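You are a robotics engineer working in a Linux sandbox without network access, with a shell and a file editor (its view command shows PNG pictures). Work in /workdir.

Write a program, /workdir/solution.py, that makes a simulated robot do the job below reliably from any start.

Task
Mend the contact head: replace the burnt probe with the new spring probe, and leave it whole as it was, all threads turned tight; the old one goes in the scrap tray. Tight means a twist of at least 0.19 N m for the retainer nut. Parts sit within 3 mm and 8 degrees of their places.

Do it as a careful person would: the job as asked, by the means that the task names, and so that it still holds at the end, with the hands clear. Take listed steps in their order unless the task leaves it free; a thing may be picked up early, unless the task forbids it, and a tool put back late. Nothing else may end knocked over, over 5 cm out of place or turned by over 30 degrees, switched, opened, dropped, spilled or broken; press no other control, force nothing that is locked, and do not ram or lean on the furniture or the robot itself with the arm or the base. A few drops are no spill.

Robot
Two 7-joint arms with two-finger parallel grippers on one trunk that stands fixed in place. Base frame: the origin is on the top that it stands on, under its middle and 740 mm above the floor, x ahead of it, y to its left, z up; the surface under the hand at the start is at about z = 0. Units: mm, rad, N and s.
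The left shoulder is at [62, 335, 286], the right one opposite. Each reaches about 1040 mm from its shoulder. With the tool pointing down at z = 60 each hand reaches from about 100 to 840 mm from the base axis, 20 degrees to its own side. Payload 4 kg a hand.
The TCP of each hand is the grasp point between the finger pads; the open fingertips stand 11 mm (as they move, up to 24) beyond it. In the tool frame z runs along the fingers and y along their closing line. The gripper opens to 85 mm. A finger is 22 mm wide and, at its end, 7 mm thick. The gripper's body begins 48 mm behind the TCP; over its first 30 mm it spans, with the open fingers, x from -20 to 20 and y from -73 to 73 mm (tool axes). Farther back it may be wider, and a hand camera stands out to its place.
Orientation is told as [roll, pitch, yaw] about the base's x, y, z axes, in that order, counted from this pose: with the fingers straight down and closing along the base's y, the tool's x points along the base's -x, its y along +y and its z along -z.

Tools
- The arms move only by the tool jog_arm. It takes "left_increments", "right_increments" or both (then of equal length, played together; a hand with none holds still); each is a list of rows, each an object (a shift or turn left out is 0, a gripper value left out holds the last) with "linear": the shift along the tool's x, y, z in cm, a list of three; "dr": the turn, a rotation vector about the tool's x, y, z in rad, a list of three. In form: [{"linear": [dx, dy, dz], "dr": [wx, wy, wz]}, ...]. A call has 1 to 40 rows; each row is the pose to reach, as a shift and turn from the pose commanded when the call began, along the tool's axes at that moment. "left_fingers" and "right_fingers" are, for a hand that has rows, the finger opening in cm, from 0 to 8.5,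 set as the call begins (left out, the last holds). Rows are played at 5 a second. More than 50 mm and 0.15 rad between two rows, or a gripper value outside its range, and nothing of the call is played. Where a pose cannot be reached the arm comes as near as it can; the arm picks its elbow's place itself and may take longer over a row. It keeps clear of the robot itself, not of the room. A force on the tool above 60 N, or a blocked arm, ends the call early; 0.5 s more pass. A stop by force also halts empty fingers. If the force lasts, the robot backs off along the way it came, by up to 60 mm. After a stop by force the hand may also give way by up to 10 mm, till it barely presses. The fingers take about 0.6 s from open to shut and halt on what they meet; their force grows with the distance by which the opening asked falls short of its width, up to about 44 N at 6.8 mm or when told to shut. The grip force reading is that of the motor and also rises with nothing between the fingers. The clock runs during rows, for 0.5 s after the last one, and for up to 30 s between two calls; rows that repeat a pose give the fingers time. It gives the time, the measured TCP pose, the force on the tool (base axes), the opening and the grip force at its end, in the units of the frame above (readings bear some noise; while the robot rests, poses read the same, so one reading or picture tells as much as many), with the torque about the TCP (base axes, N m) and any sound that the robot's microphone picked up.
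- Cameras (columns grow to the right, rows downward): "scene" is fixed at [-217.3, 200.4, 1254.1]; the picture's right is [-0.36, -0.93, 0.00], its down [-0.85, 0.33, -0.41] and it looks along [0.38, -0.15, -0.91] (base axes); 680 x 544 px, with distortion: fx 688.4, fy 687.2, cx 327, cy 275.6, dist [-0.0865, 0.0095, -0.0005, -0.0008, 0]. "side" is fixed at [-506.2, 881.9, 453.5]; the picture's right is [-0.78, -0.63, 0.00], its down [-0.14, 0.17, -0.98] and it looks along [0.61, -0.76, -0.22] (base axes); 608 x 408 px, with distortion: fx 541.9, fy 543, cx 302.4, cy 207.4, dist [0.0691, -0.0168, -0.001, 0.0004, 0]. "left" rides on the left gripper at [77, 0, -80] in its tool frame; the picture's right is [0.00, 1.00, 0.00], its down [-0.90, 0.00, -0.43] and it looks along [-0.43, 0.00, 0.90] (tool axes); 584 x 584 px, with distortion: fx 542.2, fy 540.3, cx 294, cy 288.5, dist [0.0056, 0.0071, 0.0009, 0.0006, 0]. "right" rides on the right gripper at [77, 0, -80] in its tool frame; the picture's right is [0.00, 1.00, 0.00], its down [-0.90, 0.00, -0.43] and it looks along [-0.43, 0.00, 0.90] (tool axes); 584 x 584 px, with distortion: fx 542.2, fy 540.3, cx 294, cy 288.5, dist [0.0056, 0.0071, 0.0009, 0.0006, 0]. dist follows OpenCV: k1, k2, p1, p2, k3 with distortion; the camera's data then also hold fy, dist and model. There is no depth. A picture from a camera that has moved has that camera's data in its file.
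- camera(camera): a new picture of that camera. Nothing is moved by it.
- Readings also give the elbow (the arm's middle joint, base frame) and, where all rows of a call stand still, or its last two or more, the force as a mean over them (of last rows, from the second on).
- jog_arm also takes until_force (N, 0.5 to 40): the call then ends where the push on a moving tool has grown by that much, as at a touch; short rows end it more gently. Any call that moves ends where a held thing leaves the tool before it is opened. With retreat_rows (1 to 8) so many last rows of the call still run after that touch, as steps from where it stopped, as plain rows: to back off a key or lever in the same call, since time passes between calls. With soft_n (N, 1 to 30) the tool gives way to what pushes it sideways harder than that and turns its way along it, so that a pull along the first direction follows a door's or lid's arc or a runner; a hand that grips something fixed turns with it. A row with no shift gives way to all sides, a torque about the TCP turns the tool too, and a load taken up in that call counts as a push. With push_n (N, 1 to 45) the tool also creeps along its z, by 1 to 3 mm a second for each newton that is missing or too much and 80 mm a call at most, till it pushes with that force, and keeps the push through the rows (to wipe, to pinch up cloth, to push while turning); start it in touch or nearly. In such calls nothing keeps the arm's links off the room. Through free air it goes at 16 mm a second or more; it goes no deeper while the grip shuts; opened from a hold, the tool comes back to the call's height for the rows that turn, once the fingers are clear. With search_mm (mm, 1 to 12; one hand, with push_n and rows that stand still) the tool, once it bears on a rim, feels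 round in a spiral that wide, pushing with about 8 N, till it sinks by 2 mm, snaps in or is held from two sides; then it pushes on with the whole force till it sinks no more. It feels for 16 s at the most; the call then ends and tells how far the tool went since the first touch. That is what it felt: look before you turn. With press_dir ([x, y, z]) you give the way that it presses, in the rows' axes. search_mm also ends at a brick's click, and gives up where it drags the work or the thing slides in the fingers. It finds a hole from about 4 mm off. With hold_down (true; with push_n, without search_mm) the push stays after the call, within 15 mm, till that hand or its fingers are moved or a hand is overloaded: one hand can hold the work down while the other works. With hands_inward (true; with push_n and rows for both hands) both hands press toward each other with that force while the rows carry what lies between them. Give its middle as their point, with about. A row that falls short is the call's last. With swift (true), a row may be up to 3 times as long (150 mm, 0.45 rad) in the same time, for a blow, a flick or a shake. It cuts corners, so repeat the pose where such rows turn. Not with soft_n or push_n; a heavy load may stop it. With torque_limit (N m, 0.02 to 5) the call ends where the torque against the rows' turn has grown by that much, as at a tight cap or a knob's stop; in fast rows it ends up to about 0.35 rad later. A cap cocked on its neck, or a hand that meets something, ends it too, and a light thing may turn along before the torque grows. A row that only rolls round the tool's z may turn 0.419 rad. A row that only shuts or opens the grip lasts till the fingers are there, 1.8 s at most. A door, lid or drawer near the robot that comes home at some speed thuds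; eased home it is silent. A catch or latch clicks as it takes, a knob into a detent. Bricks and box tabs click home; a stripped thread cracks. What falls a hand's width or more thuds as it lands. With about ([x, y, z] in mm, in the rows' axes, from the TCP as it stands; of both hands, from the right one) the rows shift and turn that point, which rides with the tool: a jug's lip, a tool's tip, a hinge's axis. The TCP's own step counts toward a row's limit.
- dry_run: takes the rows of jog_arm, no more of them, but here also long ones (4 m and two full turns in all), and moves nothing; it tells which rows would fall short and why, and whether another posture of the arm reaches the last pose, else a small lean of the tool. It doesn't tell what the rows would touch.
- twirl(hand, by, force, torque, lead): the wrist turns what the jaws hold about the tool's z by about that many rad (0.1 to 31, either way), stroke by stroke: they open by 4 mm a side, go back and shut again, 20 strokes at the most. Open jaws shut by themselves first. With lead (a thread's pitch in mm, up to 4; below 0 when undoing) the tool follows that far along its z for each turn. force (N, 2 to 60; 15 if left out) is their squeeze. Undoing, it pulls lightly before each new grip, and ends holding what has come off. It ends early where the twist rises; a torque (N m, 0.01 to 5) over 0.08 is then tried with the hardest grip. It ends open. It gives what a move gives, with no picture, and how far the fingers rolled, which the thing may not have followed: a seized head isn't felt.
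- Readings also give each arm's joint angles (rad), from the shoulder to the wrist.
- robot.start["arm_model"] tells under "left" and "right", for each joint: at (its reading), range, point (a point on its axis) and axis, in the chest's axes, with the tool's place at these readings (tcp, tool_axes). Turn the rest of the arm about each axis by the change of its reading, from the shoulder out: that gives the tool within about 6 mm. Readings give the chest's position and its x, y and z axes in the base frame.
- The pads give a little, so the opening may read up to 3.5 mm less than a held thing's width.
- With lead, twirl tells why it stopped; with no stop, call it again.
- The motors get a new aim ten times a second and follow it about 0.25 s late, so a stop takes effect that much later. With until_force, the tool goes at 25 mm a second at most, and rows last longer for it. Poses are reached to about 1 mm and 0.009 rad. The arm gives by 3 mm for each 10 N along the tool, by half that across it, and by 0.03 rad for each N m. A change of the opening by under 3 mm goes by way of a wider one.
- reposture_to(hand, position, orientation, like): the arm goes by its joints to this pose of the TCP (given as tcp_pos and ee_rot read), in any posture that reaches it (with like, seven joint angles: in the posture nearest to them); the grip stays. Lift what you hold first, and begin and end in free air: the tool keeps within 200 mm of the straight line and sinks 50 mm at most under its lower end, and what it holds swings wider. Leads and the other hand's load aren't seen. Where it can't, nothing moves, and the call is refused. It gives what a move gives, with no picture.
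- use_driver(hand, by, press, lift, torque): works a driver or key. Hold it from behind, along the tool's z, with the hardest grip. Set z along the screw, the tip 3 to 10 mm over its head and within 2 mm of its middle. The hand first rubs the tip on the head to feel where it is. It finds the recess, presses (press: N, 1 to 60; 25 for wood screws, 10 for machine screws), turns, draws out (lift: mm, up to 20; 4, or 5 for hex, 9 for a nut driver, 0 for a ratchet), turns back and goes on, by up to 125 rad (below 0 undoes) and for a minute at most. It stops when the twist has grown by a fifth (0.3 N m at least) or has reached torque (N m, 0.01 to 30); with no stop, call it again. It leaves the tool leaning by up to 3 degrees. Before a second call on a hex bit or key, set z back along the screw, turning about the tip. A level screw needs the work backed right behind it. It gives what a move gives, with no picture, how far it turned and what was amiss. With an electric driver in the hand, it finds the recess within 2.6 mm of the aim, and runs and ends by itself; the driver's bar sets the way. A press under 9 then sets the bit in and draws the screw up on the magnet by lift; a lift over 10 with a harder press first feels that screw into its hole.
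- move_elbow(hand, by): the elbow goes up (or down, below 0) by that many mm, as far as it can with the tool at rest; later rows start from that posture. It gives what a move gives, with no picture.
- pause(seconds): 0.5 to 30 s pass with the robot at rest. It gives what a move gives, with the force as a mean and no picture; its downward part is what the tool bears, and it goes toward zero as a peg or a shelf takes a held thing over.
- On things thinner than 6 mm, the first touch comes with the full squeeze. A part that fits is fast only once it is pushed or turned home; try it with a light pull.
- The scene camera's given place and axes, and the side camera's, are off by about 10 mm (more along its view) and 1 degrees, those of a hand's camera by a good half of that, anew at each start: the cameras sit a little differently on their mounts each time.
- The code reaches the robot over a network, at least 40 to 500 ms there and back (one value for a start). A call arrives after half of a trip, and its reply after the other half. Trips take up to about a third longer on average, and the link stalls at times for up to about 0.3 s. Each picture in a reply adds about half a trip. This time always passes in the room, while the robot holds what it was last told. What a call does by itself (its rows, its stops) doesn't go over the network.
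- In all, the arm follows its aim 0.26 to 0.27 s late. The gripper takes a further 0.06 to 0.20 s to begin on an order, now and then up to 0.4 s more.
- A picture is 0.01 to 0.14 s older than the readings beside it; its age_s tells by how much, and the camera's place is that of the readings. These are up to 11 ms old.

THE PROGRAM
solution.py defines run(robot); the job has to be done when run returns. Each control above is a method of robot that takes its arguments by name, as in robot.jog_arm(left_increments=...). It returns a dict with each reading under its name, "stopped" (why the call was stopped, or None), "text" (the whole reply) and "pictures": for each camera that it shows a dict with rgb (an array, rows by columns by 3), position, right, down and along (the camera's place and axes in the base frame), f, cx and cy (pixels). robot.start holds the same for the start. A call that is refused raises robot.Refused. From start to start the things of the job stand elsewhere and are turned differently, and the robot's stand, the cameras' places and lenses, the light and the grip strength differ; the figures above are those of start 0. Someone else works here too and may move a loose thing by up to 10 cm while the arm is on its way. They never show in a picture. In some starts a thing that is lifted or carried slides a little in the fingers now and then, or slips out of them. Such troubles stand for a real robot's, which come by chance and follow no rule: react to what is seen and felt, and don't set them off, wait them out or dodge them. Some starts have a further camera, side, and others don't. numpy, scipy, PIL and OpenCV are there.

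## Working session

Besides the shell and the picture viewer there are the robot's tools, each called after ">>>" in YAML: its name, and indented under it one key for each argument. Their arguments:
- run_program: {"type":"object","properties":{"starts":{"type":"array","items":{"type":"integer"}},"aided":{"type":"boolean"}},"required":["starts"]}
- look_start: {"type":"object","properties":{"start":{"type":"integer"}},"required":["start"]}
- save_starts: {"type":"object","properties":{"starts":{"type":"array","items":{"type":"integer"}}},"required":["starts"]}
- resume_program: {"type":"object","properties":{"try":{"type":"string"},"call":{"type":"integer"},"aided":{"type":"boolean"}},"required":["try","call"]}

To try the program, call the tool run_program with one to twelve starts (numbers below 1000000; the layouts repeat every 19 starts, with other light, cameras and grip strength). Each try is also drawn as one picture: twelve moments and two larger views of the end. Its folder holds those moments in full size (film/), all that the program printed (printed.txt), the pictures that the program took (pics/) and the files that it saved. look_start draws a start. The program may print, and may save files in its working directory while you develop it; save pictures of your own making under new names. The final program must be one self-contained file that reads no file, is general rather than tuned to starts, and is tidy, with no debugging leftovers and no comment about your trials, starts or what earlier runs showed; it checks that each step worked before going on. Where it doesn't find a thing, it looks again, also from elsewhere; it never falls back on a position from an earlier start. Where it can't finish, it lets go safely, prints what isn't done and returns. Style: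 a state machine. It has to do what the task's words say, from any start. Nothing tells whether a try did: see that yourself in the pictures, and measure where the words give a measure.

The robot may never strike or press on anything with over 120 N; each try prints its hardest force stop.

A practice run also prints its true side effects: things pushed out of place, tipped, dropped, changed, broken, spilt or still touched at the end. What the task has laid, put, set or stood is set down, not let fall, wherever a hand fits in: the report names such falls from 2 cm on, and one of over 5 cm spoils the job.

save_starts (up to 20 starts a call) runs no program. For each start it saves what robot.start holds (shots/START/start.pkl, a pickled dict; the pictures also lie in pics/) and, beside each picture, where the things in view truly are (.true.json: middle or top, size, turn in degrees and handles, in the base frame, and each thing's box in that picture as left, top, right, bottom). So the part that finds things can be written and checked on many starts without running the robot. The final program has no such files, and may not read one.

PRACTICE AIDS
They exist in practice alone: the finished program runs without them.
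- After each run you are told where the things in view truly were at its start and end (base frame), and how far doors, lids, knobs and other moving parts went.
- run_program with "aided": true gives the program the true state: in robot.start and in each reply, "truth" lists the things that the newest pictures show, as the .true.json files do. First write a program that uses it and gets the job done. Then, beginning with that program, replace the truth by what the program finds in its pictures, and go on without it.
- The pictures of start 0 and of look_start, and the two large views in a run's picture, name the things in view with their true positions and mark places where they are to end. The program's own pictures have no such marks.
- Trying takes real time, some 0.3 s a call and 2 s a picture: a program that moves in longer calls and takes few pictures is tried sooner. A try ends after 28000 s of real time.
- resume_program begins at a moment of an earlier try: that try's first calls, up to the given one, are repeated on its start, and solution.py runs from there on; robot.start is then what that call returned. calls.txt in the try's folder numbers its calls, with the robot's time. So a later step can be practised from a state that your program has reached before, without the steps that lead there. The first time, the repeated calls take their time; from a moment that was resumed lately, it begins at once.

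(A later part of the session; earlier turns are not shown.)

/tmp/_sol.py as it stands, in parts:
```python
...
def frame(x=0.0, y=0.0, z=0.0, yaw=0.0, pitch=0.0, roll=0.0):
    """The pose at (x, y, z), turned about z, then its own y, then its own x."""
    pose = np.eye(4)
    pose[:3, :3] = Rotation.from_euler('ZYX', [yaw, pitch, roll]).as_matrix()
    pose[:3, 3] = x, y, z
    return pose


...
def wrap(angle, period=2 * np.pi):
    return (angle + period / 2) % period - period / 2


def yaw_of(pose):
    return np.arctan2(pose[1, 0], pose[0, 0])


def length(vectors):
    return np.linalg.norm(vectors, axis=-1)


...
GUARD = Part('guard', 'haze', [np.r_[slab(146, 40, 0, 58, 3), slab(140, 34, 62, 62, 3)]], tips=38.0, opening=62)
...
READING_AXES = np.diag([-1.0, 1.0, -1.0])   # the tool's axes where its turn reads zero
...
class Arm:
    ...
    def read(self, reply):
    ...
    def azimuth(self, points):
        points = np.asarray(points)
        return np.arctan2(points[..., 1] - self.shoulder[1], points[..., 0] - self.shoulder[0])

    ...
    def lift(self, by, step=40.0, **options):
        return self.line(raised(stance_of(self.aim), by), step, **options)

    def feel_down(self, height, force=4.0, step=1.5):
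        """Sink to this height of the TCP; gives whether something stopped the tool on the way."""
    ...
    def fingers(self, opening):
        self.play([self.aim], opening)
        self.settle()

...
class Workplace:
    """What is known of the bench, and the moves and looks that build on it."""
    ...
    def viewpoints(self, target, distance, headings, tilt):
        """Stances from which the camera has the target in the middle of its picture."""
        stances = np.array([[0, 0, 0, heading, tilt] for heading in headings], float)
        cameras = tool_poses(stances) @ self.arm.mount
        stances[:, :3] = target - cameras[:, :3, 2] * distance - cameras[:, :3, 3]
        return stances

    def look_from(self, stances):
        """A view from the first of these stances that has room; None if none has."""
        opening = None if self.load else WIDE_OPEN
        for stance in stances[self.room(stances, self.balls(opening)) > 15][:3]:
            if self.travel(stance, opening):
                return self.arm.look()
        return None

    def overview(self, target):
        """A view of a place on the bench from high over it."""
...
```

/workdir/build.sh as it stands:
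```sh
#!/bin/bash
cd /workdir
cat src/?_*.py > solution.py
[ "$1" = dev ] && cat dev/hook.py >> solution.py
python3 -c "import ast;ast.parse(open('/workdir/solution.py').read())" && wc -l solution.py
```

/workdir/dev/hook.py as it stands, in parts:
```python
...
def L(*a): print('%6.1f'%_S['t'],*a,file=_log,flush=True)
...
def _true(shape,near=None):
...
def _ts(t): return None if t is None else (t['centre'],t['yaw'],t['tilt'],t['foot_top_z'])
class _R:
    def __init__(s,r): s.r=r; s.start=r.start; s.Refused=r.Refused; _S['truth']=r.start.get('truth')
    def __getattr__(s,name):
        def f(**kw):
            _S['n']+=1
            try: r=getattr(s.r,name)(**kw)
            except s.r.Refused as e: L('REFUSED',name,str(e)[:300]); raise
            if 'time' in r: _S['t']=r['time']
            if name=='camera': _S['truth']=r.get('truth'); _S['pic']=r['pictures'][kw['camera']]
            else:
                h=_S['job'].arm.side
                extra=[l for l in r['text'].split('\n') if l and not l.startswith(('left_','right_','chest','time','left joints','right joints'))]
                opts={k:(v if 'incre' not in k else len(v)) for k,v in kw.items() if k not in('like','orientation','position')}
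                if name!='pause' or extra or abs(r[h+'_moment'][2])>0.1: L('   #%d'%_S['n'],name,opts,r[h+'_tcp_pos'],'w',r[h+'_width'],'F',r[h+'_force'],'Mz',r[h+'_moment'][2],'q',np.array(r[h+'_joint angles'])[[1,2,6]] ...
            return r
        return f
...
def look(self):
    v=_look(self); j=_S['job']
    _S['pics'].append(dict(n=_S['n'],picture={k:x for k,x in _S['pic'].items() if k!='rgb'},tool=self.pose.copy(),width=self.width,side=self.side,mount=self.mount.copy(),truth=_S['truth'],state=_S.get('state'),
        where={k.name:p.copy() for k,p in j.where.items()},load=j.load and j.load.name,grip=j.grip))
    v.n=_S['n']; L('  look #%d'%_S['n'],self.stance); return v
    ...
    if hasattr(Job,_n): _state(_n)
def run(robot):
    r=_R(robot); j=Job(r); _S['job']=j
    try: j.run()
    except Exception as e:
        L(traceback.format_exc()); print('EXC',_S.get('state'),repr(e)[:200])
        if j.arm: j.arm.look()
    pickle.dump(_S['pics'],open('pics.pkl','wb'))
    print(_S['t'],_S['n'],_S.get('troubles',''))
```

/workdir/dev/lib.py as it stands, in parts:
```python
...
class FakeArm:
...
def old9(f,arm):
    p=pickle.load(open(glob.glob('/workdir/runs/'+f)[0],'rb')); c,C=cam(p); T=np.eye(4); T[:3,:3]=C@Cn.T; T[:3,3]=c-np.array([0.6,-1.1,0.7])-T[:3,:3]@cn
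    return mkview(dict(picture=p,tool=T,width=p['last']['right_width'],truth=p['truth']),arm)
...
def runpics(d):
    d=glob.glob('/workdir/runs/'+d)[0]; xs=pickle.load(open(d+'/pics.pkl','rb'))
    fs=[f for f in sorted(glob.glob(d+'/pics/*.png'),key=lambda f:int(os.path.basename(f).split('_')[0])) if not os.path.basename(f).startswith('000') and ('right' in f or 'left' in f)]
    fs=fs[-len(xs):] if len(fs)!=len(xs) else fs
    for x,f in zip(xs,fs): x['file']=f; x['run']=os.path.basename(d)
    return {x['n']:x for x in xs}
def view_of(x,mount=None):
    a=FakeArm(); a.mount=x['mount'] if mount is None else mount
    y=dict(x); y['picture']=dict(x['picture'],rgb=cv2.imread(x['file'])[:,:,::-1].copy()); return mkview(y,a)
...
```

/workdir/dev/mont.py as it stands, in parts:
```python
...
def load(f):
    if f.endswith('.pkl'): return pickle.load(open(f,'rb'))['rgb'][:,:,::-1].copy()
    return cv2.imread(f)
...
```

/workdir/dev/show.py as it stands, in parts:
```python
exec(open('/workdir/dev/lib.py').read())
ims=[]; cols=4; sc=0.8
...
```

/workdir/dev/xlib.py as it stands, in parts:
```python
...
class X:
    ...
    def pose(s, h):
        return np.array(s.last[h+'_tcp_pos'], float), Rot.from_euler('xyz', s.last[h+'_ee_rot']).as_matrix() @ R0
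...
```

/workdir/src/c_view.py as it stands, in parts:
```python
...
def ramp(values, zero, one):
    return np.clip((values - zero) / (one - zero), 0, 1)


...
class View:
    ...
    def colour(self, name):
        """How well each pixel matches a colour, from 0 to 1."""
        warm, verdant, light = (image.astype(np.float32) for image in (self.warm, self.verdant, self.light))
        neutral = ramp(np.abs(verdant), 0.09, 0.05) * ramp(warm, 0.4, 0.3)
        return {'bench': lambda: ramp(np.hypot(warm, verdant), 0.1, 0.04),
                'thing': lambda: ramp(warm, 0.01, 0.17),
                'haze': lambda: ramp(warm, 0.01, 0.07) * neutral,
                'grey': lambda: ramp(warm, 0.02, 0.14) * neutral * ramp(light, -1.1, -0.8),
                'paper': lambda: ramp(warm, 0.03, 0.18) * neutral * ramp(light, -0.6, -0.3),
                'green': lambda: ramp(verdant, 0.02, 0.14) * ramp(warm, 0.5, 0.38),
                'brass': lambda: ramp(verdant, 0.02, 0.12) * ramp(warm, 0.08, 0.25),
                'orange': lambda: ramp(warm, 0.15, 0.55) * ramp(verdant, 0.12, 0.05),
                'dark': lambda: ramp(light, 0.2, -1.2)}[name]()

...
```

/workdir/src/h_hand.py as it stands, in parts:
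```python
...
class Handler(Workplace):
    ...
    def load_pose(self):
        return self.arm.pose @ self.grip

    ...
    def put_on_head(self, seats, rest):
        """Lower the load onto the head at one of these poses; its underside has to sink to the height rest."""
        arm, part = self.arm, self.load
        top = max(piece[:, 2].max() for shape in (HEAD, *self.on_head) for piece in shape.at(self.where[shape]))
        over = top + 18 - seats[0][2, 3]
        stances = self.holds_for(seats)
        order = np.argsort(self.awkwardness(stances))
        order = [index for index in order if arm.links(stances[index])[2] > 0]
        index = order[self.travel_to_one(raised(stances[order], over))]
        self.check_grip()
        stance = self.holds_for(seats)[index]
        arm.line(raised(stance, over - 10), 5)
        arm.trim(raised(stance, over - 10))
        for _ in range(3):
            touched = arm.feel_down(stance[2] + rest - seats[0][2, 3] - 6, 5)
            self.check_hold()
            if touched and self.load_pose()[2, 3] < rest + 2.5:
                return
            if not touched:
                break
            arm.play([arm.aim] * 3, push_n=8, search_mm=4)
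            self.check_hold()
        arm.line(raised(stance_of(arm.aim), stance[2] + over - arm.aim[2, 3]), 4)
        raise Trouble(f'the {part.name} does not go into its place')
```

View /workdir/v/m.png

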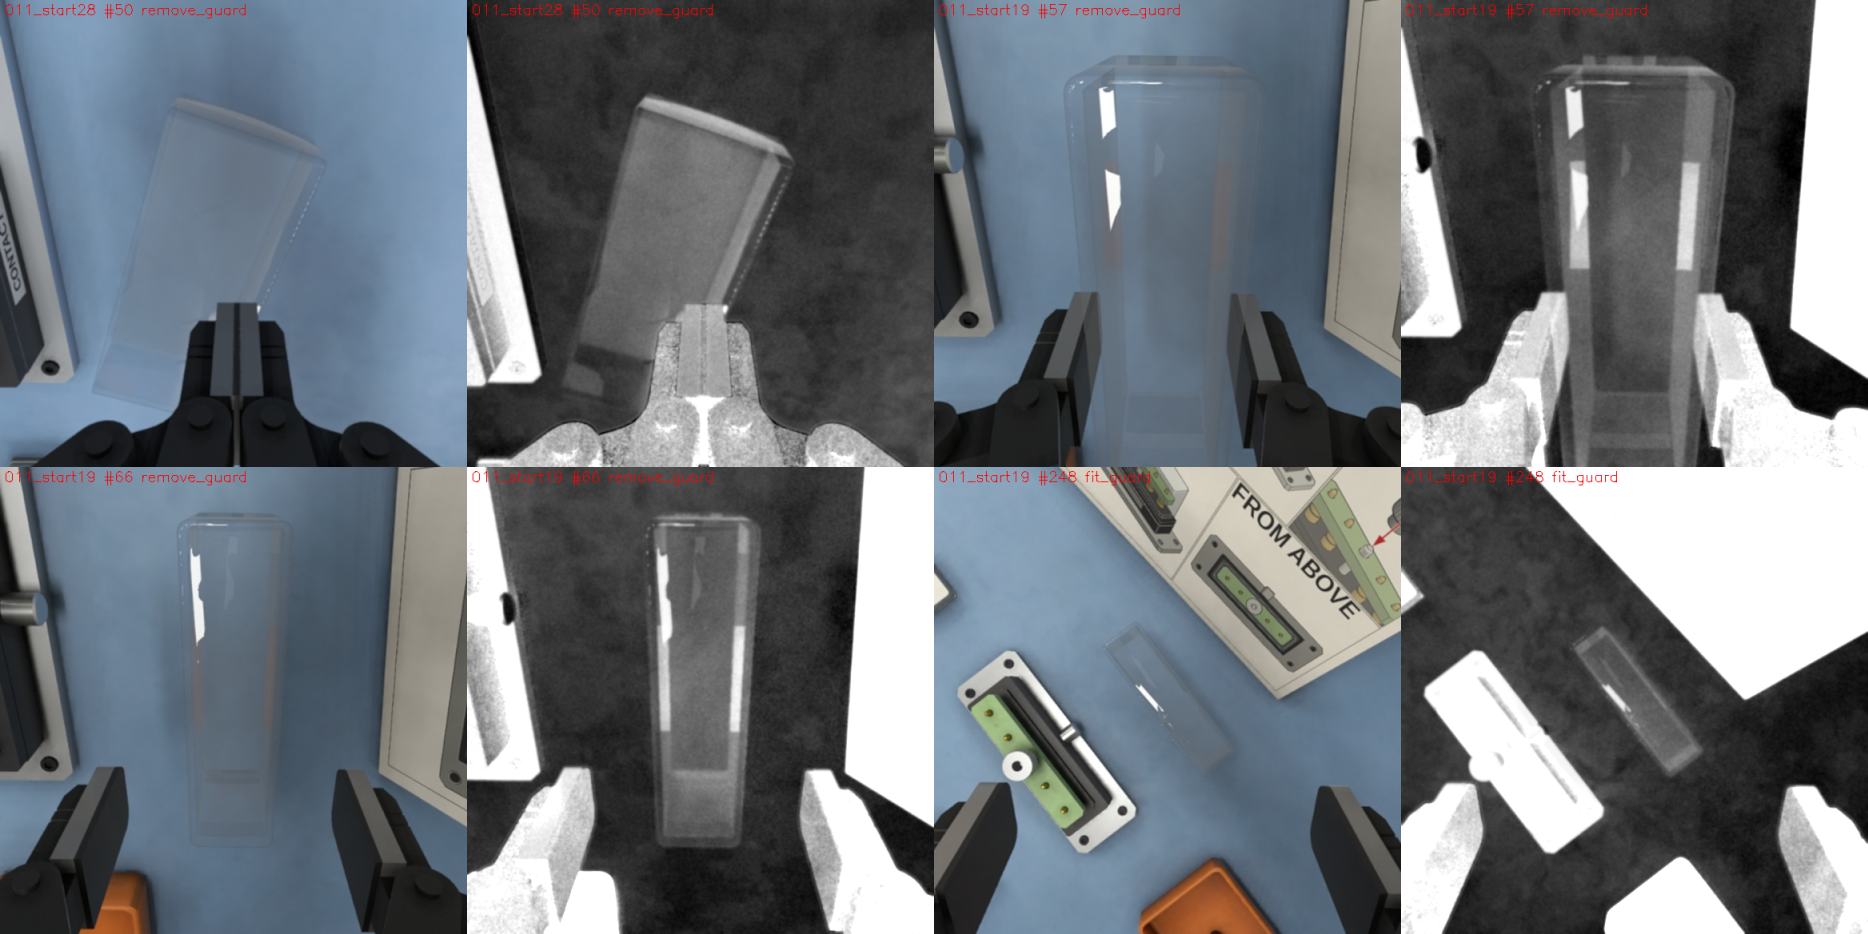

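```bash
cd /workdir; grep -h "heard" runs/011*/log.txt runs/00*/printed.txt | cut -c1-250; sed -n '/STATE fit_new/,/STATE fit_nut/p' runs/011_start19/log.txt | grep -E "until_force|search" | cut -c1-250;  sed -n '/STATE undo_nut/,/STATE remove_nut/p' runs/011_start19/log.txt | cut -c1-250
cat > /tmp/t4.py <<'EOF'
exec(open('/workdir/dev/lib.py').read())
import matplotlib; matplotlib.use('Agg'); import matplotlib.pyplot as plt
P=runpics('011_start19'); Q=runpics('011_start28'); arm=FakeArm(); arm.mount=pickle.load(open('/tmp/m9.pkl','rb'))
V=[view_of(P[57]),view_of(P[66]),view_of(P[248]),view_of(Q[50]),old9('003_start9/x003*',arm)]
fig,ax=plt.subplots(2,5,figsize=(19,8))
for i,v in enumerate(V):
    w=cv2.GaussianBlur(v.warm.astype(np.float32),(0,0),1.2); ax[0,i].imshow(w,vmin=-0.01,vmax=0.05,cmap='gray'); ax[0,i].axis('off')
    for r in (150,250,330): ax[1,i].plot(w[r-4:r+4].mean(0))
    ax[1,i].set_ylim(-0.03,0.12); ax[1,i].grid()
plt.tight_layout(); plt.savefig('/workdir/v/m.png',dpi=95)
EOF
python3 /tmp/t4.py
```

```text
 111.7    #53 jog_arm {'right_increments': 17, 'until_force': 20} [189.6, 29.3, 158.5] w 40.0 F [0.6, -0.7, -0.4] Mz -0.01 q [ 0.36 -0.06  0.33] ['heard: pop']
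 105.2    #46 jog_arm {'right_increments': 17, 'until_force': 20} [470.0, -10.6, 159.1] w 40.0 F [0.0, 0.1, -0.7] Mz 0.0 q [ 0.64  0.32 -0.49] ['heard: pop']
 488.3    #151 jog_arm {'right_increments': 17, 'until_force': 6} [254.0, 192.6, 41.1] w 36.6 F [-0.6, -0.3, -0.7] Mz 0.05 q [0.87 0.19 0.23] 
 518.0    #168 jog_arm {'right_increments': 40, 'until_force': 5} [189.5, 5.2, 73.5] w 12.1 F [-0.5, -0.2, 0.4] Mz 0.01 q [0.5  0.12 0.48] ["stopped in row 40 (right hand): the force on the tool changed by as much as was asked; the commanded pose now
 546.4    #184 jog_arm {'right_increments': 17, 'until_force': 6} [237.6, 351.3, 26.2] w 46.4 F [-0.1, -0.2, -0.6] Mz -0.02 q [ 1.28 -0.3   0.94] 
 572.3    #199 jog_arm {'right_increments': 24, 'until_force': 5} [190.3, 30.5, 87.9] w 24.1 F [-0.1, 0.0, 0.3] Mz -0.02 q [ 0.52 -0.22  0.18] ["stopped in row 21 (right hand): the force on the tool changed by as much as was asked; the commanded pose
 138.8 STATE undo_nut
 141.4    #67 jog_arm {'right_increments': 6, 'right_fingers': 4.6} [190.0, 30.1, 175.2] w 45.8 F [-0.4, 0.3, -0.2] Mz -0.03 q [ 0.34 -0.07  0.32] 
 146.7    #69 jog_arm {'right_increments': 17, 'until_force': 8} [189.6, 29.6, 104.5] w 45.8 F [0.4, 0.7, -0.4] Mz -0.01 q [ 0.47 -0.04  0.32] 
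 223.9    #71 twirl {'hand': 'right', 'by': -31, 'force': 25, 'lead': -1.25} [189.8, 30.1, 107.9] w 37.4 F [0.5, -0.2, 0.3] Mz 0.0 q [ 0.85 -1.23  2.9 ] ['fingers rolled: -16.057', 'strokes: 6']
 293.8    #72 twirl {'hand': 'right', 'by': -31, 'force': 25, 'lead': -1.25} [189.8, 30.4, 110.8] w 37.4 F [-0.1, 0.2, -0.4] Mz 0.01 q [ 0.88 -1.28  2.89] ['fingers rolled: -12.566', 'strokes: 5']
 328.8    #73 twirl {'hand': 'right', 'by': -31, 'force': 25, 'lead': -1.25} [190.0, 29.5, 117.4] w 24.7 F [-0.3, -0.5, -0.4] Mz 0.0 q [ 0.88 -1.3   2.88] ['fingers rolled: -6.283', 'strokes: 3', 'stopped: it has come off its thread and is still held
 329.7    #74 jog_arm {'right_increments': 1, 'right_fingers': 0.0} [189.9, 29.5, 117.3] w 24.7 F [0.4, -1.1, -0.6] Mz 0.01 q [ 0.88 -1.3   2.88] 
 332.1    #76 jog_arm {'right_increments': 3, 'until_force': 20} [189.9, 29.5, 117.3] w 24.7 F [0.0, 0.4, -0.2] Mz -0.02 q [ 0.88 -1.3   2.88] 
 333.6    #77 jog_arm {'right_increments': 4} [190.7, 30.1, 130.8] w 24.7 F [0.1, -0.8, 0.5] Mz 0.02 q [ 0.86 -1.33  2.91] 
 333.6 STATE remove_nutTraceback (most recent call last):
  File "/tmp/t4.py", line 2, in <module>
    import matplotlib; matplotlib.use('Agg'); import matplotlib.pyplot as plt
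    ^^^^^^^^^^^^^^^^^
ModuleNotFoundError: No module named 'matplotlib'
```

View /workdir/v/m.png

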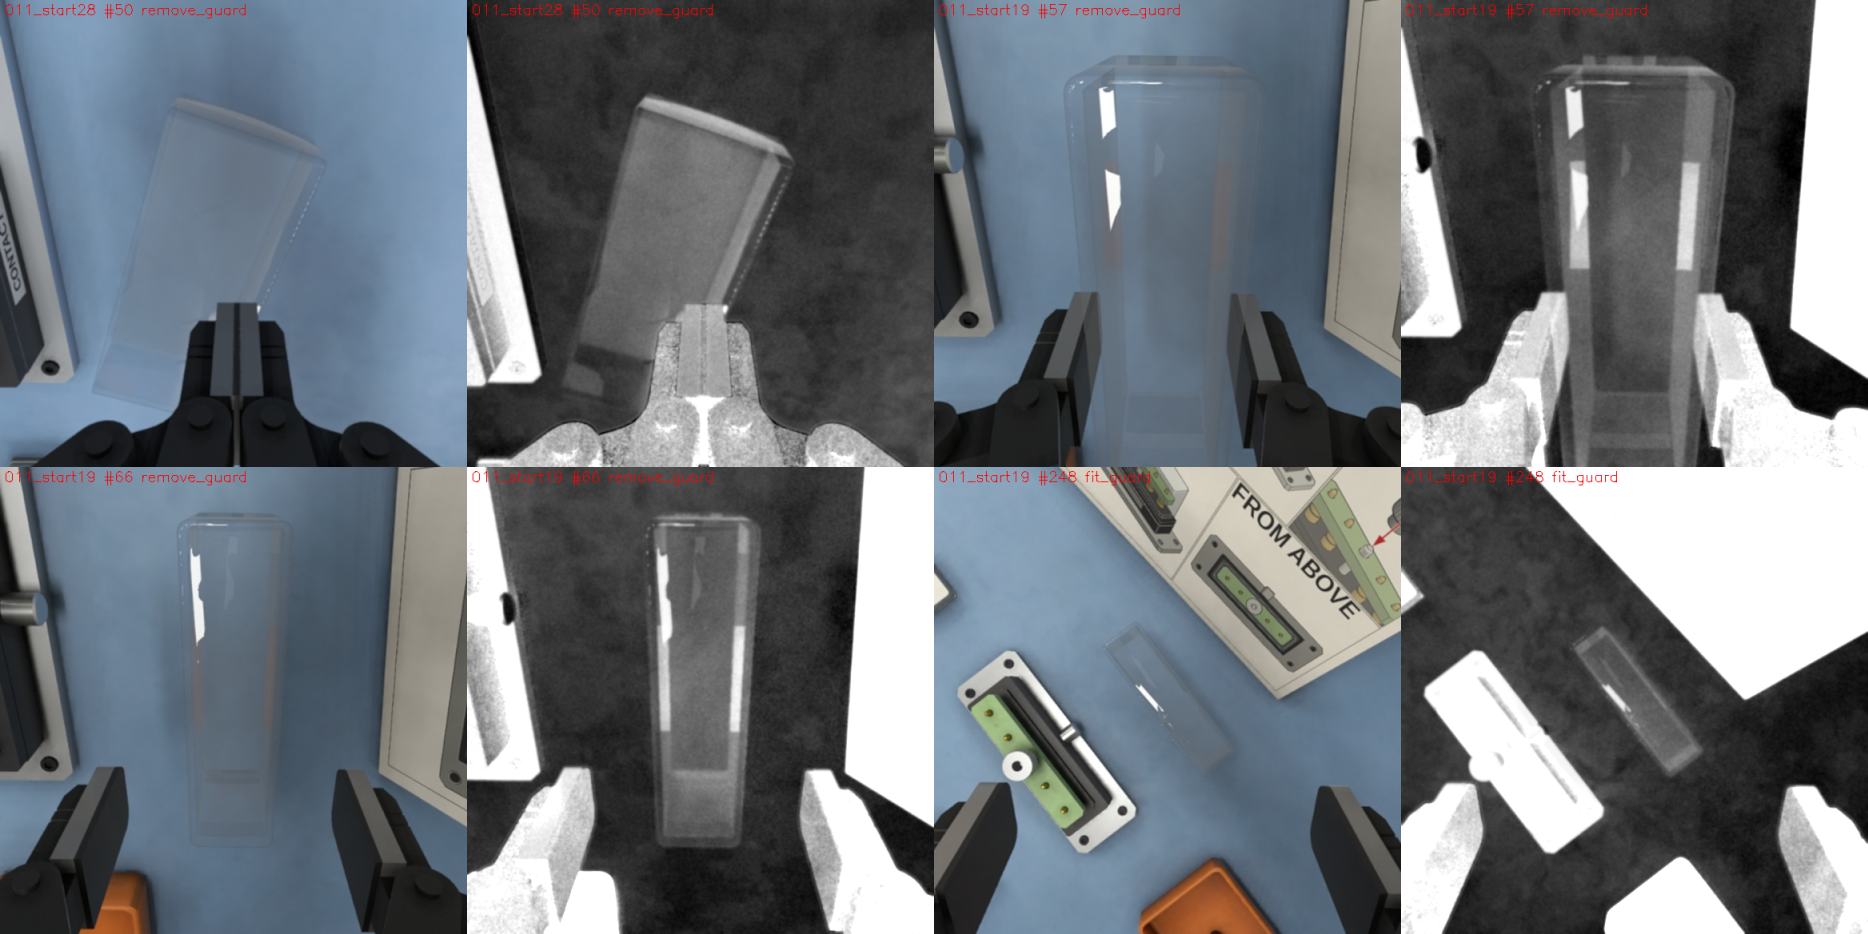

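```bash
cd /workdir; python3 - <<'EOF'
p='src/h_hand.py'; s=open(p).read()
s=s.replace("""            if touched and self.load_pose()[2, 3] < rest + 2.5:
                return
""","""            if touched and part is GUARD and self.load_pose()[2, 3] < rest + 4.5:
                arm.feel_down(stance[2] - 10, 20, 1)
            if touched and self.load_pose()[2, 3] < rest + 2.5:
                return
""")
open(p,'w').write(s)
p='src/c_view.py'; s=open(p).read()
s=s.replace("ramp(warm, 0.01, 0.07) * neutral","ramp(cv2.GaussianBlur(warm, (0, 0), 1), 0.006, 0.03) * neutral")
open(p,'w').write(s)
p='dev/hook.py'; s=open(p).read()
s=s.replace("""opts,r[h+'_tcp_pos'],""","""opts,r[h+'_tcp_pos'],_inhand(r),""")
s=s.replace("""class _R:""","""def _inhand(r):
    j=_S['job']
    if not j.load or not r.get('truth'): return ''
    keep=_S['truth']; _S['truth']=r['truth']; t=_true(j.load); _S['truth']=keep
    if not t: return ''
    h=j.arm.side; R=Rotation.from_euler('xyz',r[h+'_ee_rot']).as_matrix()@READING_AXES
    return 'IN%s tilt %s'%(np.round(R.T@(np.array(t['centre'])-r[h+'_tcp_pos']),1),t['tilt'])
class _R:""")
s=s.replace("""        if j.arm: j.arm.look()
""","""        try:
            j.arm.look(); j.load=None; p=j.arm.stance[:3].copy(); j.arm.lift(40); j.arm.fingers(85); j.arm.look(); j.overview(p)
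            for d in (-1.5,0,1.5): j.look_from(j.viewpoints(np.r_[p[:2],0],260,[j.arm.azimuth(p)+d],0.0))
            L('END TRUTH',[(t['name'],_ts(t)) for t in _S['truth'] or [] if 'tilt' in t])
        except Exception: L(traceback.format_exc())
""")
s=s.replace("def run(robot):","""_confirm=Workplace.confirm
def _aided_confirm(s,shape,pose,view):
    r=_confirm(s,shape,pose,view); t=_true(shape)
    if shape is GUARD and t and t['tilt']<3 and length(np.array(t['centre'][:2])-pose[:2,3])<10:
        return frame(*t['centre'][:2],0,yaw_of(pose)+wrap(np.radians(t['yaw'])-yaw_of(pose),np.pi))
    return r
Workplace.confirm=_aided_confirm
def run(robot):""")
open(p,'w').write(s)
EOF
./build.sh dev
```

```text
1476 solution.py
```

>>> run_program:
  starts: [39,40,41,42,43,44,45,46,48,49,53,54]
  aided: true

```text
start 39: the program ran to its end; ended at 880 s after 308 calls; force stops 0; side effects: none; picture: runs/012_start39/film.png
truly, at the start (base frame, mm): spring probe middle [290.0, 182.0, 55.0], turned -90.0 degrees; spring probe middle [290.0, 156.0, 55.0], turned -90.0 degrees; spring probe middle [219.0, 190.0, 23.0], turned -150.0 degrees; spring probe middle [290.0, 78.0, 55.0], turned -90.0 degrees; probe retainer middle [290.0, 130.0, 67.0], turned -90.0 degrees; retainer nut middle [290.0, 130.0, 83.0], turned -90.0 degrees; probe guard middle [290.0, 130.0, 71.0], turned -90.0 degrees; burnt probe middle [290.0, 104.0, 55.0], turned -90.0 degrees; scrap tray top [310.0, -120.0, 4.0], turned -90.0 degrees; leaflet middle [503.0, 122.0, 133.0], turned -84.0 degrees; scrap tray middle [310.0, -120.0, 15.0], turned -90.0 degrees; spares block middle [290.0, 340.0, 8.0], turned -90.0 degrees
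truly, at the end (base frame, mm): spring probe middle [290.0, 182.0, 55.0], turned -90.0 degrees; spring probe middle [290.0, 156.0, 55.0], turned -90.0 degrees; spring probe middle [290.0, 104.0, 55.0], turned -90.0 degrees; spring probe middle [290.0, 78.0, 55.0], turned -90.0 degrees; probe retainer middle [290.0, 131.0, 67.0], turned -90.0 degrees; retainer nut middle [290.0, 130.0, 83.0], turned 121.0 degrees; probe guard middle [290.0, 130.0, 71.0], turned -90.0 degrees; burnt probe middle [310.0, -121.0, 27.0], turned -135.0 degrees; scrap tray top [310.0, -120.0, 4.0], turned -90.0 degrees; leaflet middle [503.0, 122.0, 133.0], turned -84.0 degrees; scrap tray middle [310.0, -120.0, 15.0], turned -90.0 degrees; spares block middle [290.0, 340.0, 8.0], turned -90.0 degrees
879.5 308

start 40: the program ran to its end; ended at 1017 s after 327 calls; force stops 0; side effects: none; picture: runs/012_start40/film.png
truly, at the start (base frame, mm): spring probe middle [240.0, 32.0, 55.0], turned -90.0 degrees; spring probe middle [240.0, 6.0, 55.0], turned -90.0 degrees; spring probe middle [195.0, 231.0, 23.0], turned 65.0 degrees; spring probe middle [240.0, -72.0, 55.0], turned -90.0 degrees; probe retainer middle [240.0, -20.0, 67.0], turned -90.0 degrees; retainer nut middle [240.0, -20.0, 83.0], turned -90.0 degrees; probe guard middle [240.0, -20.0, 71.0], turned -90.0 degrees; burnt probe middle [240.0, -46.0, 55.0], turned -90.0 degrees; scrap tray top [260.0, -270.0, 4.0], turned -90.0 degrees; leaflet middle [468.0, -86.0, 133.0], turned -77.0 degrees; scrap tray middle [260.0, -270.0, 15.0], turned -90.0 degrees; spares block middle [240.0, 190.0, 8.0], turned -90.0 degrees
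truly, at the end (base frame, mm): spring probe middle [240.0, 32.0, 55.0], turned -90.0 degrees; spring probe middle [240.0, 6.0, 55.0], turned -90.0 degrees; spring probe middle [240.0, -46.0, 55.0], turned 35.0 degrees; spring probe middle [240.0, -72.0, 55.0], turned -90.0 degrees; probe retainer middle [240.0, -20.0, 67.0], turned -90.0 degrees; retainer nut middle [240.0, -20.0, 83.0], turned 46.0 degrees; probe guard middle [240.0, -20.0, 71.0], turned -90.0 degrees; burnt probe middle [260.0, -270.0, 27.0], turned -165.0 degrees; scrap tray top [260.0, -270.0, 4.0], turned -90.0 degrees; leaflet middle [468.0, -86.0, 133.0], turned -77.0 degrees; scrap tray middle [260.0, -270.0, 15.0], turned -90.0 degrees; spares block middle [240.0, 190.0, 8.0], turned -90.0 degrees
1016.2 327

start 41: the program ran to its end; ended at 419 s after 115 calls; force stops 0; side effects: none; picture: runs/012_start41/film.png
truly, at the start (base frame, mm): spring probe middle [518.0, -10.0, 55.0], turned 0.0 degrees; spring probe middle [544.0, -10.0, 55.0], turned 0.0 degrees; spring probe middle [512.0, -69.0, 23.0], turned -168.0 degrees; probe retainer middle [570.0, -10.0, 67.0], turned 0.0 degrees; retainer nut middle [570.0, -10.0, 83.0], turned 0.0 degrees; probe guard middle [570.0, -10.0, 71.0], turned 0.0 degrees; scrap tray top [820.0, 10.0, 4.0], turned 0.0 degrees; leaflet middle [537.0, 199.0, 133.0], turned 1.0 degrees; spares block middle [360.0, -10.0, 8.0], turned 0.0 degrees
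truly, at the end (base frame, mm): spring probe middle [518.0, -10.0, 55.0], turned 0.0 degrees; spring probe middle [544.0, -10.0, 55.0], turned 0.0 degrees; spring probe middle [433.0, -164.0, 6.0], turned 142.0 degrees; spring probe middle [622.0, -10.0, 55.0], turned 0.0 degrees; probe retainer middle [507.0, -89.0, 5.0], turned -4.0 degrees; retainer nut middle [526.0, -213.0, 12.0], turned -156.0 degrees; probe guard middle [666.0, -139.0, 31.0], turned 0.0 degrees; burnt probe middle [596.0, -10.0, 55.0], turned 0.0 degrees; scrap tray top [820.0, 10.0, 4.0], turned 0.0 degrees; spares block middle [360.0, -10.0, 8.0], turned 0.0 degrees; leaflet middle [537.0, 199.0, 133.0], turned 1.0 degrees; scrap tray middle [820.0, 10.0, 15.0], turned 0.0 degrees
EXC remove_retainer Trouble('the right arm was stopped: stopped in row 9 (right hand): the held thing left the tool; the commanded pose is now the measured one')
419.2 115 ['remove_retainer: the right arm was stopped: stopped in row 9 (right hand): the held thing left the tool; the commanded pose is now the measured one']

start 42: the program ran to its end; ended at 522 s after 189 calls; force stops 0; side effects: none; picture: runs/012_start42/film.png
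truly, at the start (base frame, mm): spring probe middle [518.0, -10.0, 55.0], turned 0.0 degrees; spring probe middle [544.0, -10.0, 55.0], turned 0.0 degrees; spring probe middle [442.0, -47.0, 23.0], turned -100.0 degrees; spring probe middle [622.0, -10.0, 55.0], turned 0.0 degrees; probe retainer middle [570.0, -10.0, 67.0], turned 0.0 degrees; retainer nut middle [570.0, -10.0, 83.0], turned 0.0 degrees; probe guard middle [570.0, -10.0, 71.0], turned 0.0 degrees; burnt probe middle [596.0, -10.0, 55.0], turned 0.0 degrees; scrap tray top [820.0, 10.0, 4.0], turned 0.0 degrees; leaflet middle [683.0, 230.0, 133.0], turned 6.0 degrees; spares block middle [360.0, -10.0, 8.0], turned 0.0 degrees
truly, at the end (base frame, mm): spring probe middle [518.0, -10.0, 55.0], turned 0.0 degrees; spring probe middle [544.0, -10.0, 55.0], turned 0.0 degrees; spring probe middle [442.0, -47.0, 23.0], turned -100.0 degrees; spring probe middle [622.0, -10.0, 55.0], turned 0.0 degrees; probe retainer middle [393.0, -155.0, 5.0], turned 0.0 degrees; retainer nut middle [394.0, 86.0, 12.0], turned 62.0 degrees; probe guard middle [585.0, -138.0, 31.0], turned 0.0 degrees; burnt probe middle [820.0, 10.0, 27.0], turned 15.0 degrees; scrap tray top [820.0, 10.0, 4.0], turned 0.0 degrees
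EXC scrap_burnt_probe Trouble('the burnt probe is not to be seen')
522.1 189 ['scrap_burnt_probe: the burnt probe is not to be seen']

start 43: the program ran to its end; ended at 928 s after 327 calls; force stops 0; side effects: none; picture: runs/012_start43/film.png
truly, at the start (base frame, mm): spring probe middle [351.0, -198.0, 23.0], turned -26.0 degrees; probe retainer middle [290.0, -233.0, 67.0], turned -45.0 degrees; retainer nut middle [290.0, -233.0, 83.0], turned -45.0 degrees; probe guard middle [290.0, -233.0, 71.0], turned -45.0 degrees; scrap tray top [481.0, -396.0, 4.0], turned -45.0 degrees; leaflet middle [504.0, -53.0, 133.0], turned -41.0 degrees; scrap tray middle [481.0, -396.0, 15.0], turned -45.0 degrees; spares block middle [141.0, -85.0, 8.0], turned -45.0 degrees
truly, at the end (base frame, mm): spring probe middle [253.0, -196.0, 55.0], turned -45.0 degrees; spring probe middle [272.0, -215.0, 55.0], turned -45.0 degrees; spring probe middle [309.0, -251.0, 55.0], turned -101.0 degrees; spring probe middle [327.0, -270.0, 55.0], turned -45.0 degrees; probe retainer middle [290.0, -232.0, 67.0], turned -45.0 degrees; retainer nut middle [290.0, -233.0, 83.0], turned 147.0 degrees; probe guard middle [290.0, -233.0, 71.0], turned -45.0 degrees; burnt probe middle [482.0, -395.0, 27.0], turned -15.0 degrees; scrap tray top [481.0, -396.0, 4.0], turned -45.0 degrees; leaflet middle [504.0, -53.0, 133.0], turned -41.0 degrees; spares block middle [141.0, -85.0, 8.0], turned -45.0 degrees; scrap tray middle [481.0, -396.0, 15.0], turned -45.0 degrees
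927.6 327

start 44: the program ran to its end; ended at 128 s after 66 calls; force stops 0; side effects: none; picture: runs/012_start44/film.png
truly, at the start (base frame, mm): spring probe middle [418.0, -10.0, 55.0], turned 0.0 degrees; spring probe middle [444.0, -10.0, 55.0], turned 0.0 degrees; spring probe middle [499.0, 47.0, 23.0], turned 144.0 degrees; spring probe middle [522.0, -10.0, 55.0], turned 0.0 degrees; probe retainer middle [470.0, -10.0, 67.0], turned 0.0 degrees; retainer nut middle [470.0, -10.0, 83.0], turned 0.0 degrees; probe guard middle [470.0, -10.0, 71.0], turned 0.0 degrees; burnt probe middle [496.0, -10.0, 55.0], turned 0.0 degrees; scrap tray top [720.0, 10.0, 4.0], turned 0.0 degrees; leaflet middle [596.0, 232.0, 133.0], turned 17.0 degrees; spares block middle [260.0, -10.0, 8.0], turned 0.0 degrees; scrap tray middle [720.0, 10.0, 15.0], turned 0.0 degrees
truly, at the end (base frame, mm): spring probe middle [418.0, -10.0, 55.0], turned 0.0 degrees; spring probe middle [444.0, -10.0, 55.0], turned 0.0 degrees; spring probe middle [499.0, 47.0, 23.0], turned 144.0 degrees; spring probe middle [522.0, -10.0, 55.0], turned 0.0 degrees; probe retainer middle [470.0, -10.0, 67.0], turned 0.0 degrees; retainer nut middle [470.0, -10.0, 83.0], turned -1.0 degrees; probe guard middle [474.0, -11.0, 74.0], turned 0.0 degrees; burnt probe middle [496.0, -10.0, 55.0], turned 0.0 degrees; scrap tray top [720.0, 10.0, 4.0], turned 0.0 degrees; spares block middle [260.0, -10.0, 8.0], turned 0.0 degrees; leaflet middle [596.0, 232.0, 133.0], turned 17.0 degrees; scrap tray middle [720.0, 10.0, 15.0], turned 0.0 degrees
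EXC remove_guard Trouble('the right arm was stopped: stopped in row 4 (right hand): the held thing left the tool; the commanded pose is now the measured one')
127.8 66 ['remove_guard: the right arm was stopped: stopped in row 4 (right hand): the held thing left the tool; the commanded pose is now the measured one']

start 45: the program ran to its end; ended at 590 s after 214 calls; force stops 0; side effects: none; picture: runs/012_start45/film.png
truly, at the start (base frame, mm): spring probe middle [240.0, 132.0, 55.0], turned -90.0 degrees; spring probe middle [240.0, 106.0, 55.0], turned -90.0 degrees; spring probe middle [310.0, 0.0, 23.0], turned -88.0 degrees; probe retainer middle [240.0, 80.0, 67.0], turned -90.0 degrees; retainer nut middle [240.0, 80.0, 83.0], turned -90.0 degrees; probe guard middle [240.0, 80.0, 71.0], turned -90.0 degrees; scrap tray top [260.0, -170.0, 4.0], turned -90.0 degrees; leaflet middle [561.0, 195.0, 133.0], turned -89.0 degrees; scrap tray middle [260.0, -170.0, 15.0], turned -90.0 degrees; spares block middle [240.0, 290.0, 8.0], turned -90.0 degrees
truly, at the end (base frame, mm): spring probe middle [240.0, 132.0, 55.0], turned -90.0 degrees; spring probe middle [240.0, 106.0, 55.0], turned -90.0 degrees; spring probe middle [310.0, 0.0, 23.0], turned -88.0 degrees; spring probe middle [240.0, 28.0, 55.0], turned -90.0 degrees; probe retainer middle [353.0, 256.0, 5.0], turned -90.0 degrees; retainer nut middle [351.0, 112.0, 12.0], turned -104.0 degrees; probe guard middle [112.0, 128.0, 31.0], turned -90.0 degrees; burnt probe middle [261.0, -170.0, 27.0], turned -45.0 degrees; scrap tray top [260.0, -170.0, 4.0], turned -90.0 degrees
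EXC scrap_burnt_probe Refused('it found no way there; nothing moved')
589.8 214

start 46: the program ran to its end; ended at 913 s after 280 calls; force stops 0; side effects: none; picture: runs/012_start46/film.png
truly, at the start (base frame, mm): spring probe middle [240.0, 132.0, 55.0], turned -90.0 degrees; spring probe middle [240.0, 106.0, 55.0], turned -90.0 degrees; spring probe middle [59.0, 159.0, 23.0], turned -160.0 degrees; spring probe middle [240.0, 28.0, 55.0], turned -90.0 degrees; probe retainer middle [240.0, 80.0, 67.0], turned -90.0 degrees; retainer nut middle [240.0, 80.0, 83.0], turned -90.0 degrees; probe guard middle [240.0, 80.0, 71.0], turned -90.0 degrees; burnt probe middle [240.0, 54.0, 55.0], turned -90.0 degrees; scrap tray top [260.0, -170.0, 4.0], turned -90.0 degrees; leaflet middle [511.0, -33.0, 133.0], turned -79.0 degrees; scrap tray middle [260.0, -170.0, 15.0], turned -90.0 degrees; spares block middle [240.0, 290.0, 8.0], turned -90.0 degrees
truly, at the end (base frame, mm): spring probe middle [240.0, 132.0, 55.0], turned -90.0 degrees; spring probe middle [240.0, 106.0, 55.0], turned -90.0 degrees; spring probe middle [240.0, 55.0, 55.0], turned 170.0 degrees; spring probe middle [240.0, 28.0, 55.0], turned -90.0 degrees; probe retainer middle [240.0, 80.0, 67.0], turned -90.0 degrees; retainer nut middle [240.0, 80.0, 83.0], turned 91.0 degrees; probe guard middle [240.0, 80.0, 71.0], turned -90.0 degrees; burnt probe middle [260.0, -171.0, 27.0], turned -45.0 degrees; scrap tray top [260.0, -170.0, 4.0], turned -90.0 degrees; leaflet middle [511.0, -33.0, 133.0], turned -79.0 degrees; scrap tray middle [260.0, -170.0, 15.0], turned -90.0 degrees; spares block middle [240.0, 290.0, 8.0], turned -90.0 degrees
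912.6 280

start 48: the program ran to its end; ended at 591 s after 215 calls; force stops 0; side effects: none; picture: runs/012_start48/film.png
truly, at the start (base frame, mm): spring probe middle [290.0, 82.0, 55.0], turned -90.0 degrees; spring probe middle [230.0, 187.0, 23.0], turned -124.0 degrees; probe retainer middle [290.0, 30.0, 67.0], turned -90.0 degrees; retainer nut middle [290.0, 30.0, 83.0], turned -90.0 degrees; probe guard middle [290.0, 30.0, 71.0], turned -90.0 degrees; scrap tray top [310.0, -220.0, 4.0], turned -90.0 degrees; leaflet middle [597.0, 101.0, 133.0], turned -92.0 degrees; spares block middle [290.0, 240.0, 8.0], turned -90.0 degrees; scrap tray middle [310.0, -220.0, 15.0], turned -90.0 degrees
truly, at the end (base frame, mm): spring probe middle [290.0, 82.0, 55.0], turned -90.0 degrees; spring probe middle [290.0, 56.0, 55.0], turned -90.0 degrees; spring probe middle [230.0, 187.0, 23.0], turned -124.0 degrees; spring probe middle [290.0, -22.0, 55.0], turned -90.0 degrees; probe retainer middle [402.0, 222.0, 5.0], turned -90.0 degrees; retainer nut middle [178.0, 62.0, 12.0], turned -23.0 degrees; probe guard middle [419.0, 30.0, 31.0], turned -90.0 degrees; burnt probe middle [310.0, -220.0, 27.0], turned -50.0 degrees; scrap tray top [310.0, -220.0, 4.0], turned -90.0 degrees
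EXC scrap_burnt_probe Trouble('the burnt probe is not to be seen')
590.4 215 ['scrap_burnt_probe: the burnt probe is not to be seen']

start 49: the program ran to its end; ended at 629 s after 218 calls; force stops 0; side effects: none; picture: runs/012_start49/film.png
truly, at the start (base frame, mm): spring probe middle [240.0, 32.0, 55.0], turned -90.0 degrees; spring probe middle [240.0, 6.0, 55.0], turned -90.0 degrees; spring probe middle [131.0, 234.0, 23.0], turned -112.0 degrees; spring probe middle [240.0, -72.0, 55.0], turned -90.0 degrees; probe retainer middle [240.0, -20.0, 67.0], turned -90.0 degrees; retainer nut middle [240.0, -20.0, 83.0], turned -90.0 degrees; probe guard middle [240.0, -20.0, 71.0], turned -90.0 degrees; burnt probe middle [240.0, -46.0, 55.0], turned -90.0 degrees; leaflet middle [488.0, -105.0, 133.0], turned -104.0 degrees; scrap tray middle [260.0, -270.0, 15.0], turned -90.0 degrees; spares block middle [240.0, 190.0, 8.0], turned -90.0 degrees
truly, at the end (base frame, mm): spring probe middle [240.0, 32.0, 55.0], turned -90.0 degrees; spring probe middle [240.0, 6.0, 55.0], turned -90.0 degrees; spring probe middle [131.0, 234.0, 23.0], turned -112.0 degrees; spring probe middle [240.0, -72.0, 55.0], turned -90.0 degrees; probe retainer middle [337.0, 300.0, 5.0], turned -90.0 degrees; retainer nut middle [127.0, 108.0, 12.0], turned -57.0 degrees; probe guard middle [352.0, 108.0, 31.0], turned -90.0 degrees; burnt probe middle [260.0, -271.0, 27.0], turned -165.0 degrees; scrap tray middle [260.0, -270.0, 15.0], turned -90.0 degrees
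EXC scrap_burnt_probe Refused('it found no way there; nothing moved')
628.4 218

start 53: the program ran to its end; ended at 905 s after 316 calls; force stops 0; side effects: none; picture: runs/012_start53/film.png
truly, at the start (base frame, mm): spring probe middle [418.0, -10.0, 55.0], turned 0.0 degrees; spring probe middle [444.0, -10.0, 55.0], turned 0.0 degrees; spring probe middle [388.0, -148.0, 23.0], turned -3.0 degrees; spring probe middle [522.0, -10.0, 55.0], turned 0.0 degrees; probe retainer middle [470.0, -10.0, 67.0], turned 0.0 degrees; retainer nut middle [470.0, -10.0, 83.0], turned 0.0 degrees; probe guard middle [470.0, -10.0, 71.0], turned 0.0 degrees; burnt probe middle [496.0, -10.0, 55.0], turned 0.0 degrees; scrap tray top [720.0, 10.0, 4.0], turned 0.0 degrees; leaflet middle [401.0, 166.0, 133.0], turned -4.0 degrees; scrap tray middle [720.0, 10.0, 15.0], turned 0.0 degrees; spares block middle [260.0, -10.0, 8.0], turned 0.0 degrees
truly, at the end (base frame, mm): spring probe middle [418.0, -10.0, 55.0], turned 0.0 degrees; spring probe middle [444.0, -10.0, 55.0], turned 0.0 degrees; spring probe middle [496.0, -10.0, 55.0], turned -33.0 degrees; spring probe middle [522.0, -10.0, 55.0], turned 0.0 degrees; probe retainer middle [469.0, -10.0, 67.0], turned 0.0 degrees; retainer nut middle [470.0, -10.0, 83.0], turned 163.0 degrees; probe guard middle [470.0, -10.0, 71.0], turned 0.0 degrees; burnt probe middle [721.0, 9.0, 27.0], turned 30.0 degrees; scrap tray top [720.0, 10.0, 4.0], turned 0.0 degrees; leaflet middle [401.0, 166.0, 133.0], turned -4.0 degrees; spares block middle [260.0, -10.0, 8.0], turned 0.0 degrees; scrap tray middle [720.0, 10.0, 15.0], turned 0.0 degrees
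904.4 316

start 54: the program ran to its end; ended at 498 s after 157 calls; force stops 0; side effects: none; picture: runs/012_start54/film.png
truly, at the start (base frame, mm): spring probe middle [240.0, 132.0, 55.0], turned -90.0 degrees; spring probe middle [240.0, 106.0, 55.0], turned -90.0 degrees; spring probe middle [367.0, 124.0, 23.0], turned 146.0 degrees; probe retainer middle [240.0, 80.0, 67.0], turned -90.0 degrees; retainer nut middle [240.0, 80.0, 83.0], turned -90.0 degrees; probe guard middle [240.0, 80.0, 71.0], turned -90.0 degrees; scrap tray top [260.0, -170.0, 4.0], turned -90.0 degrees; leaflet middle [500.0, 2.0, 133.0], turned -92.0 degrees; scrap tray middle [260.0, -170.0, 15.0], turned -90.0 degrees; spares block middle [240.0, 290.0, 8.0], turned -90.0 degrees
truly, at the end (base frame, mm): spring probe middle [240.0, 132.0, 55.0], turned -90.0 degrees; spring probe middle [240.0, 106.0, 55.0], turned -90.0 degrees; spring probe middle [367.0, 124.0, 23.0], turned 146.0 degrees; spring probe middle [240.0, 28.0, 55.0], turned -90.0 degrees; probe retainer middle [353.0, -17.0, 5.0], turned -90.0 degrees; retainer nut middle [336.0, 224.0, 12.0], turned -103.0 degrees; probe guard middle [112.0, 127.0, 31.0], turned -90.0 degrees; burnt probe middle [240.0, -32.0, 11.0], turned -38.0 degrees; scrap tray top [260.0, -170.0, 4.0], turned -90.0 degrees; scrap tray middle [260.0, -170.0, 15.0], turned -90.0 degrees; leaflet middle [500.0, 2.0, 133.0], turned -92.0 degrees; spares block middle [240.0, 290.0, 8.0], turned -90.0 degrees
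EXC scrap_burnt_probe Trouble('the right arm was stopped: stopped in row 10 (right hand): the held thing left the tool; the commanded pose is now the measured one')
498.1 157 ['scrap_burnt_probe: the right arm was stopped: stopped in row 10 (right hand): the held thing left the tool; the commanded pose is now the measured one']
```

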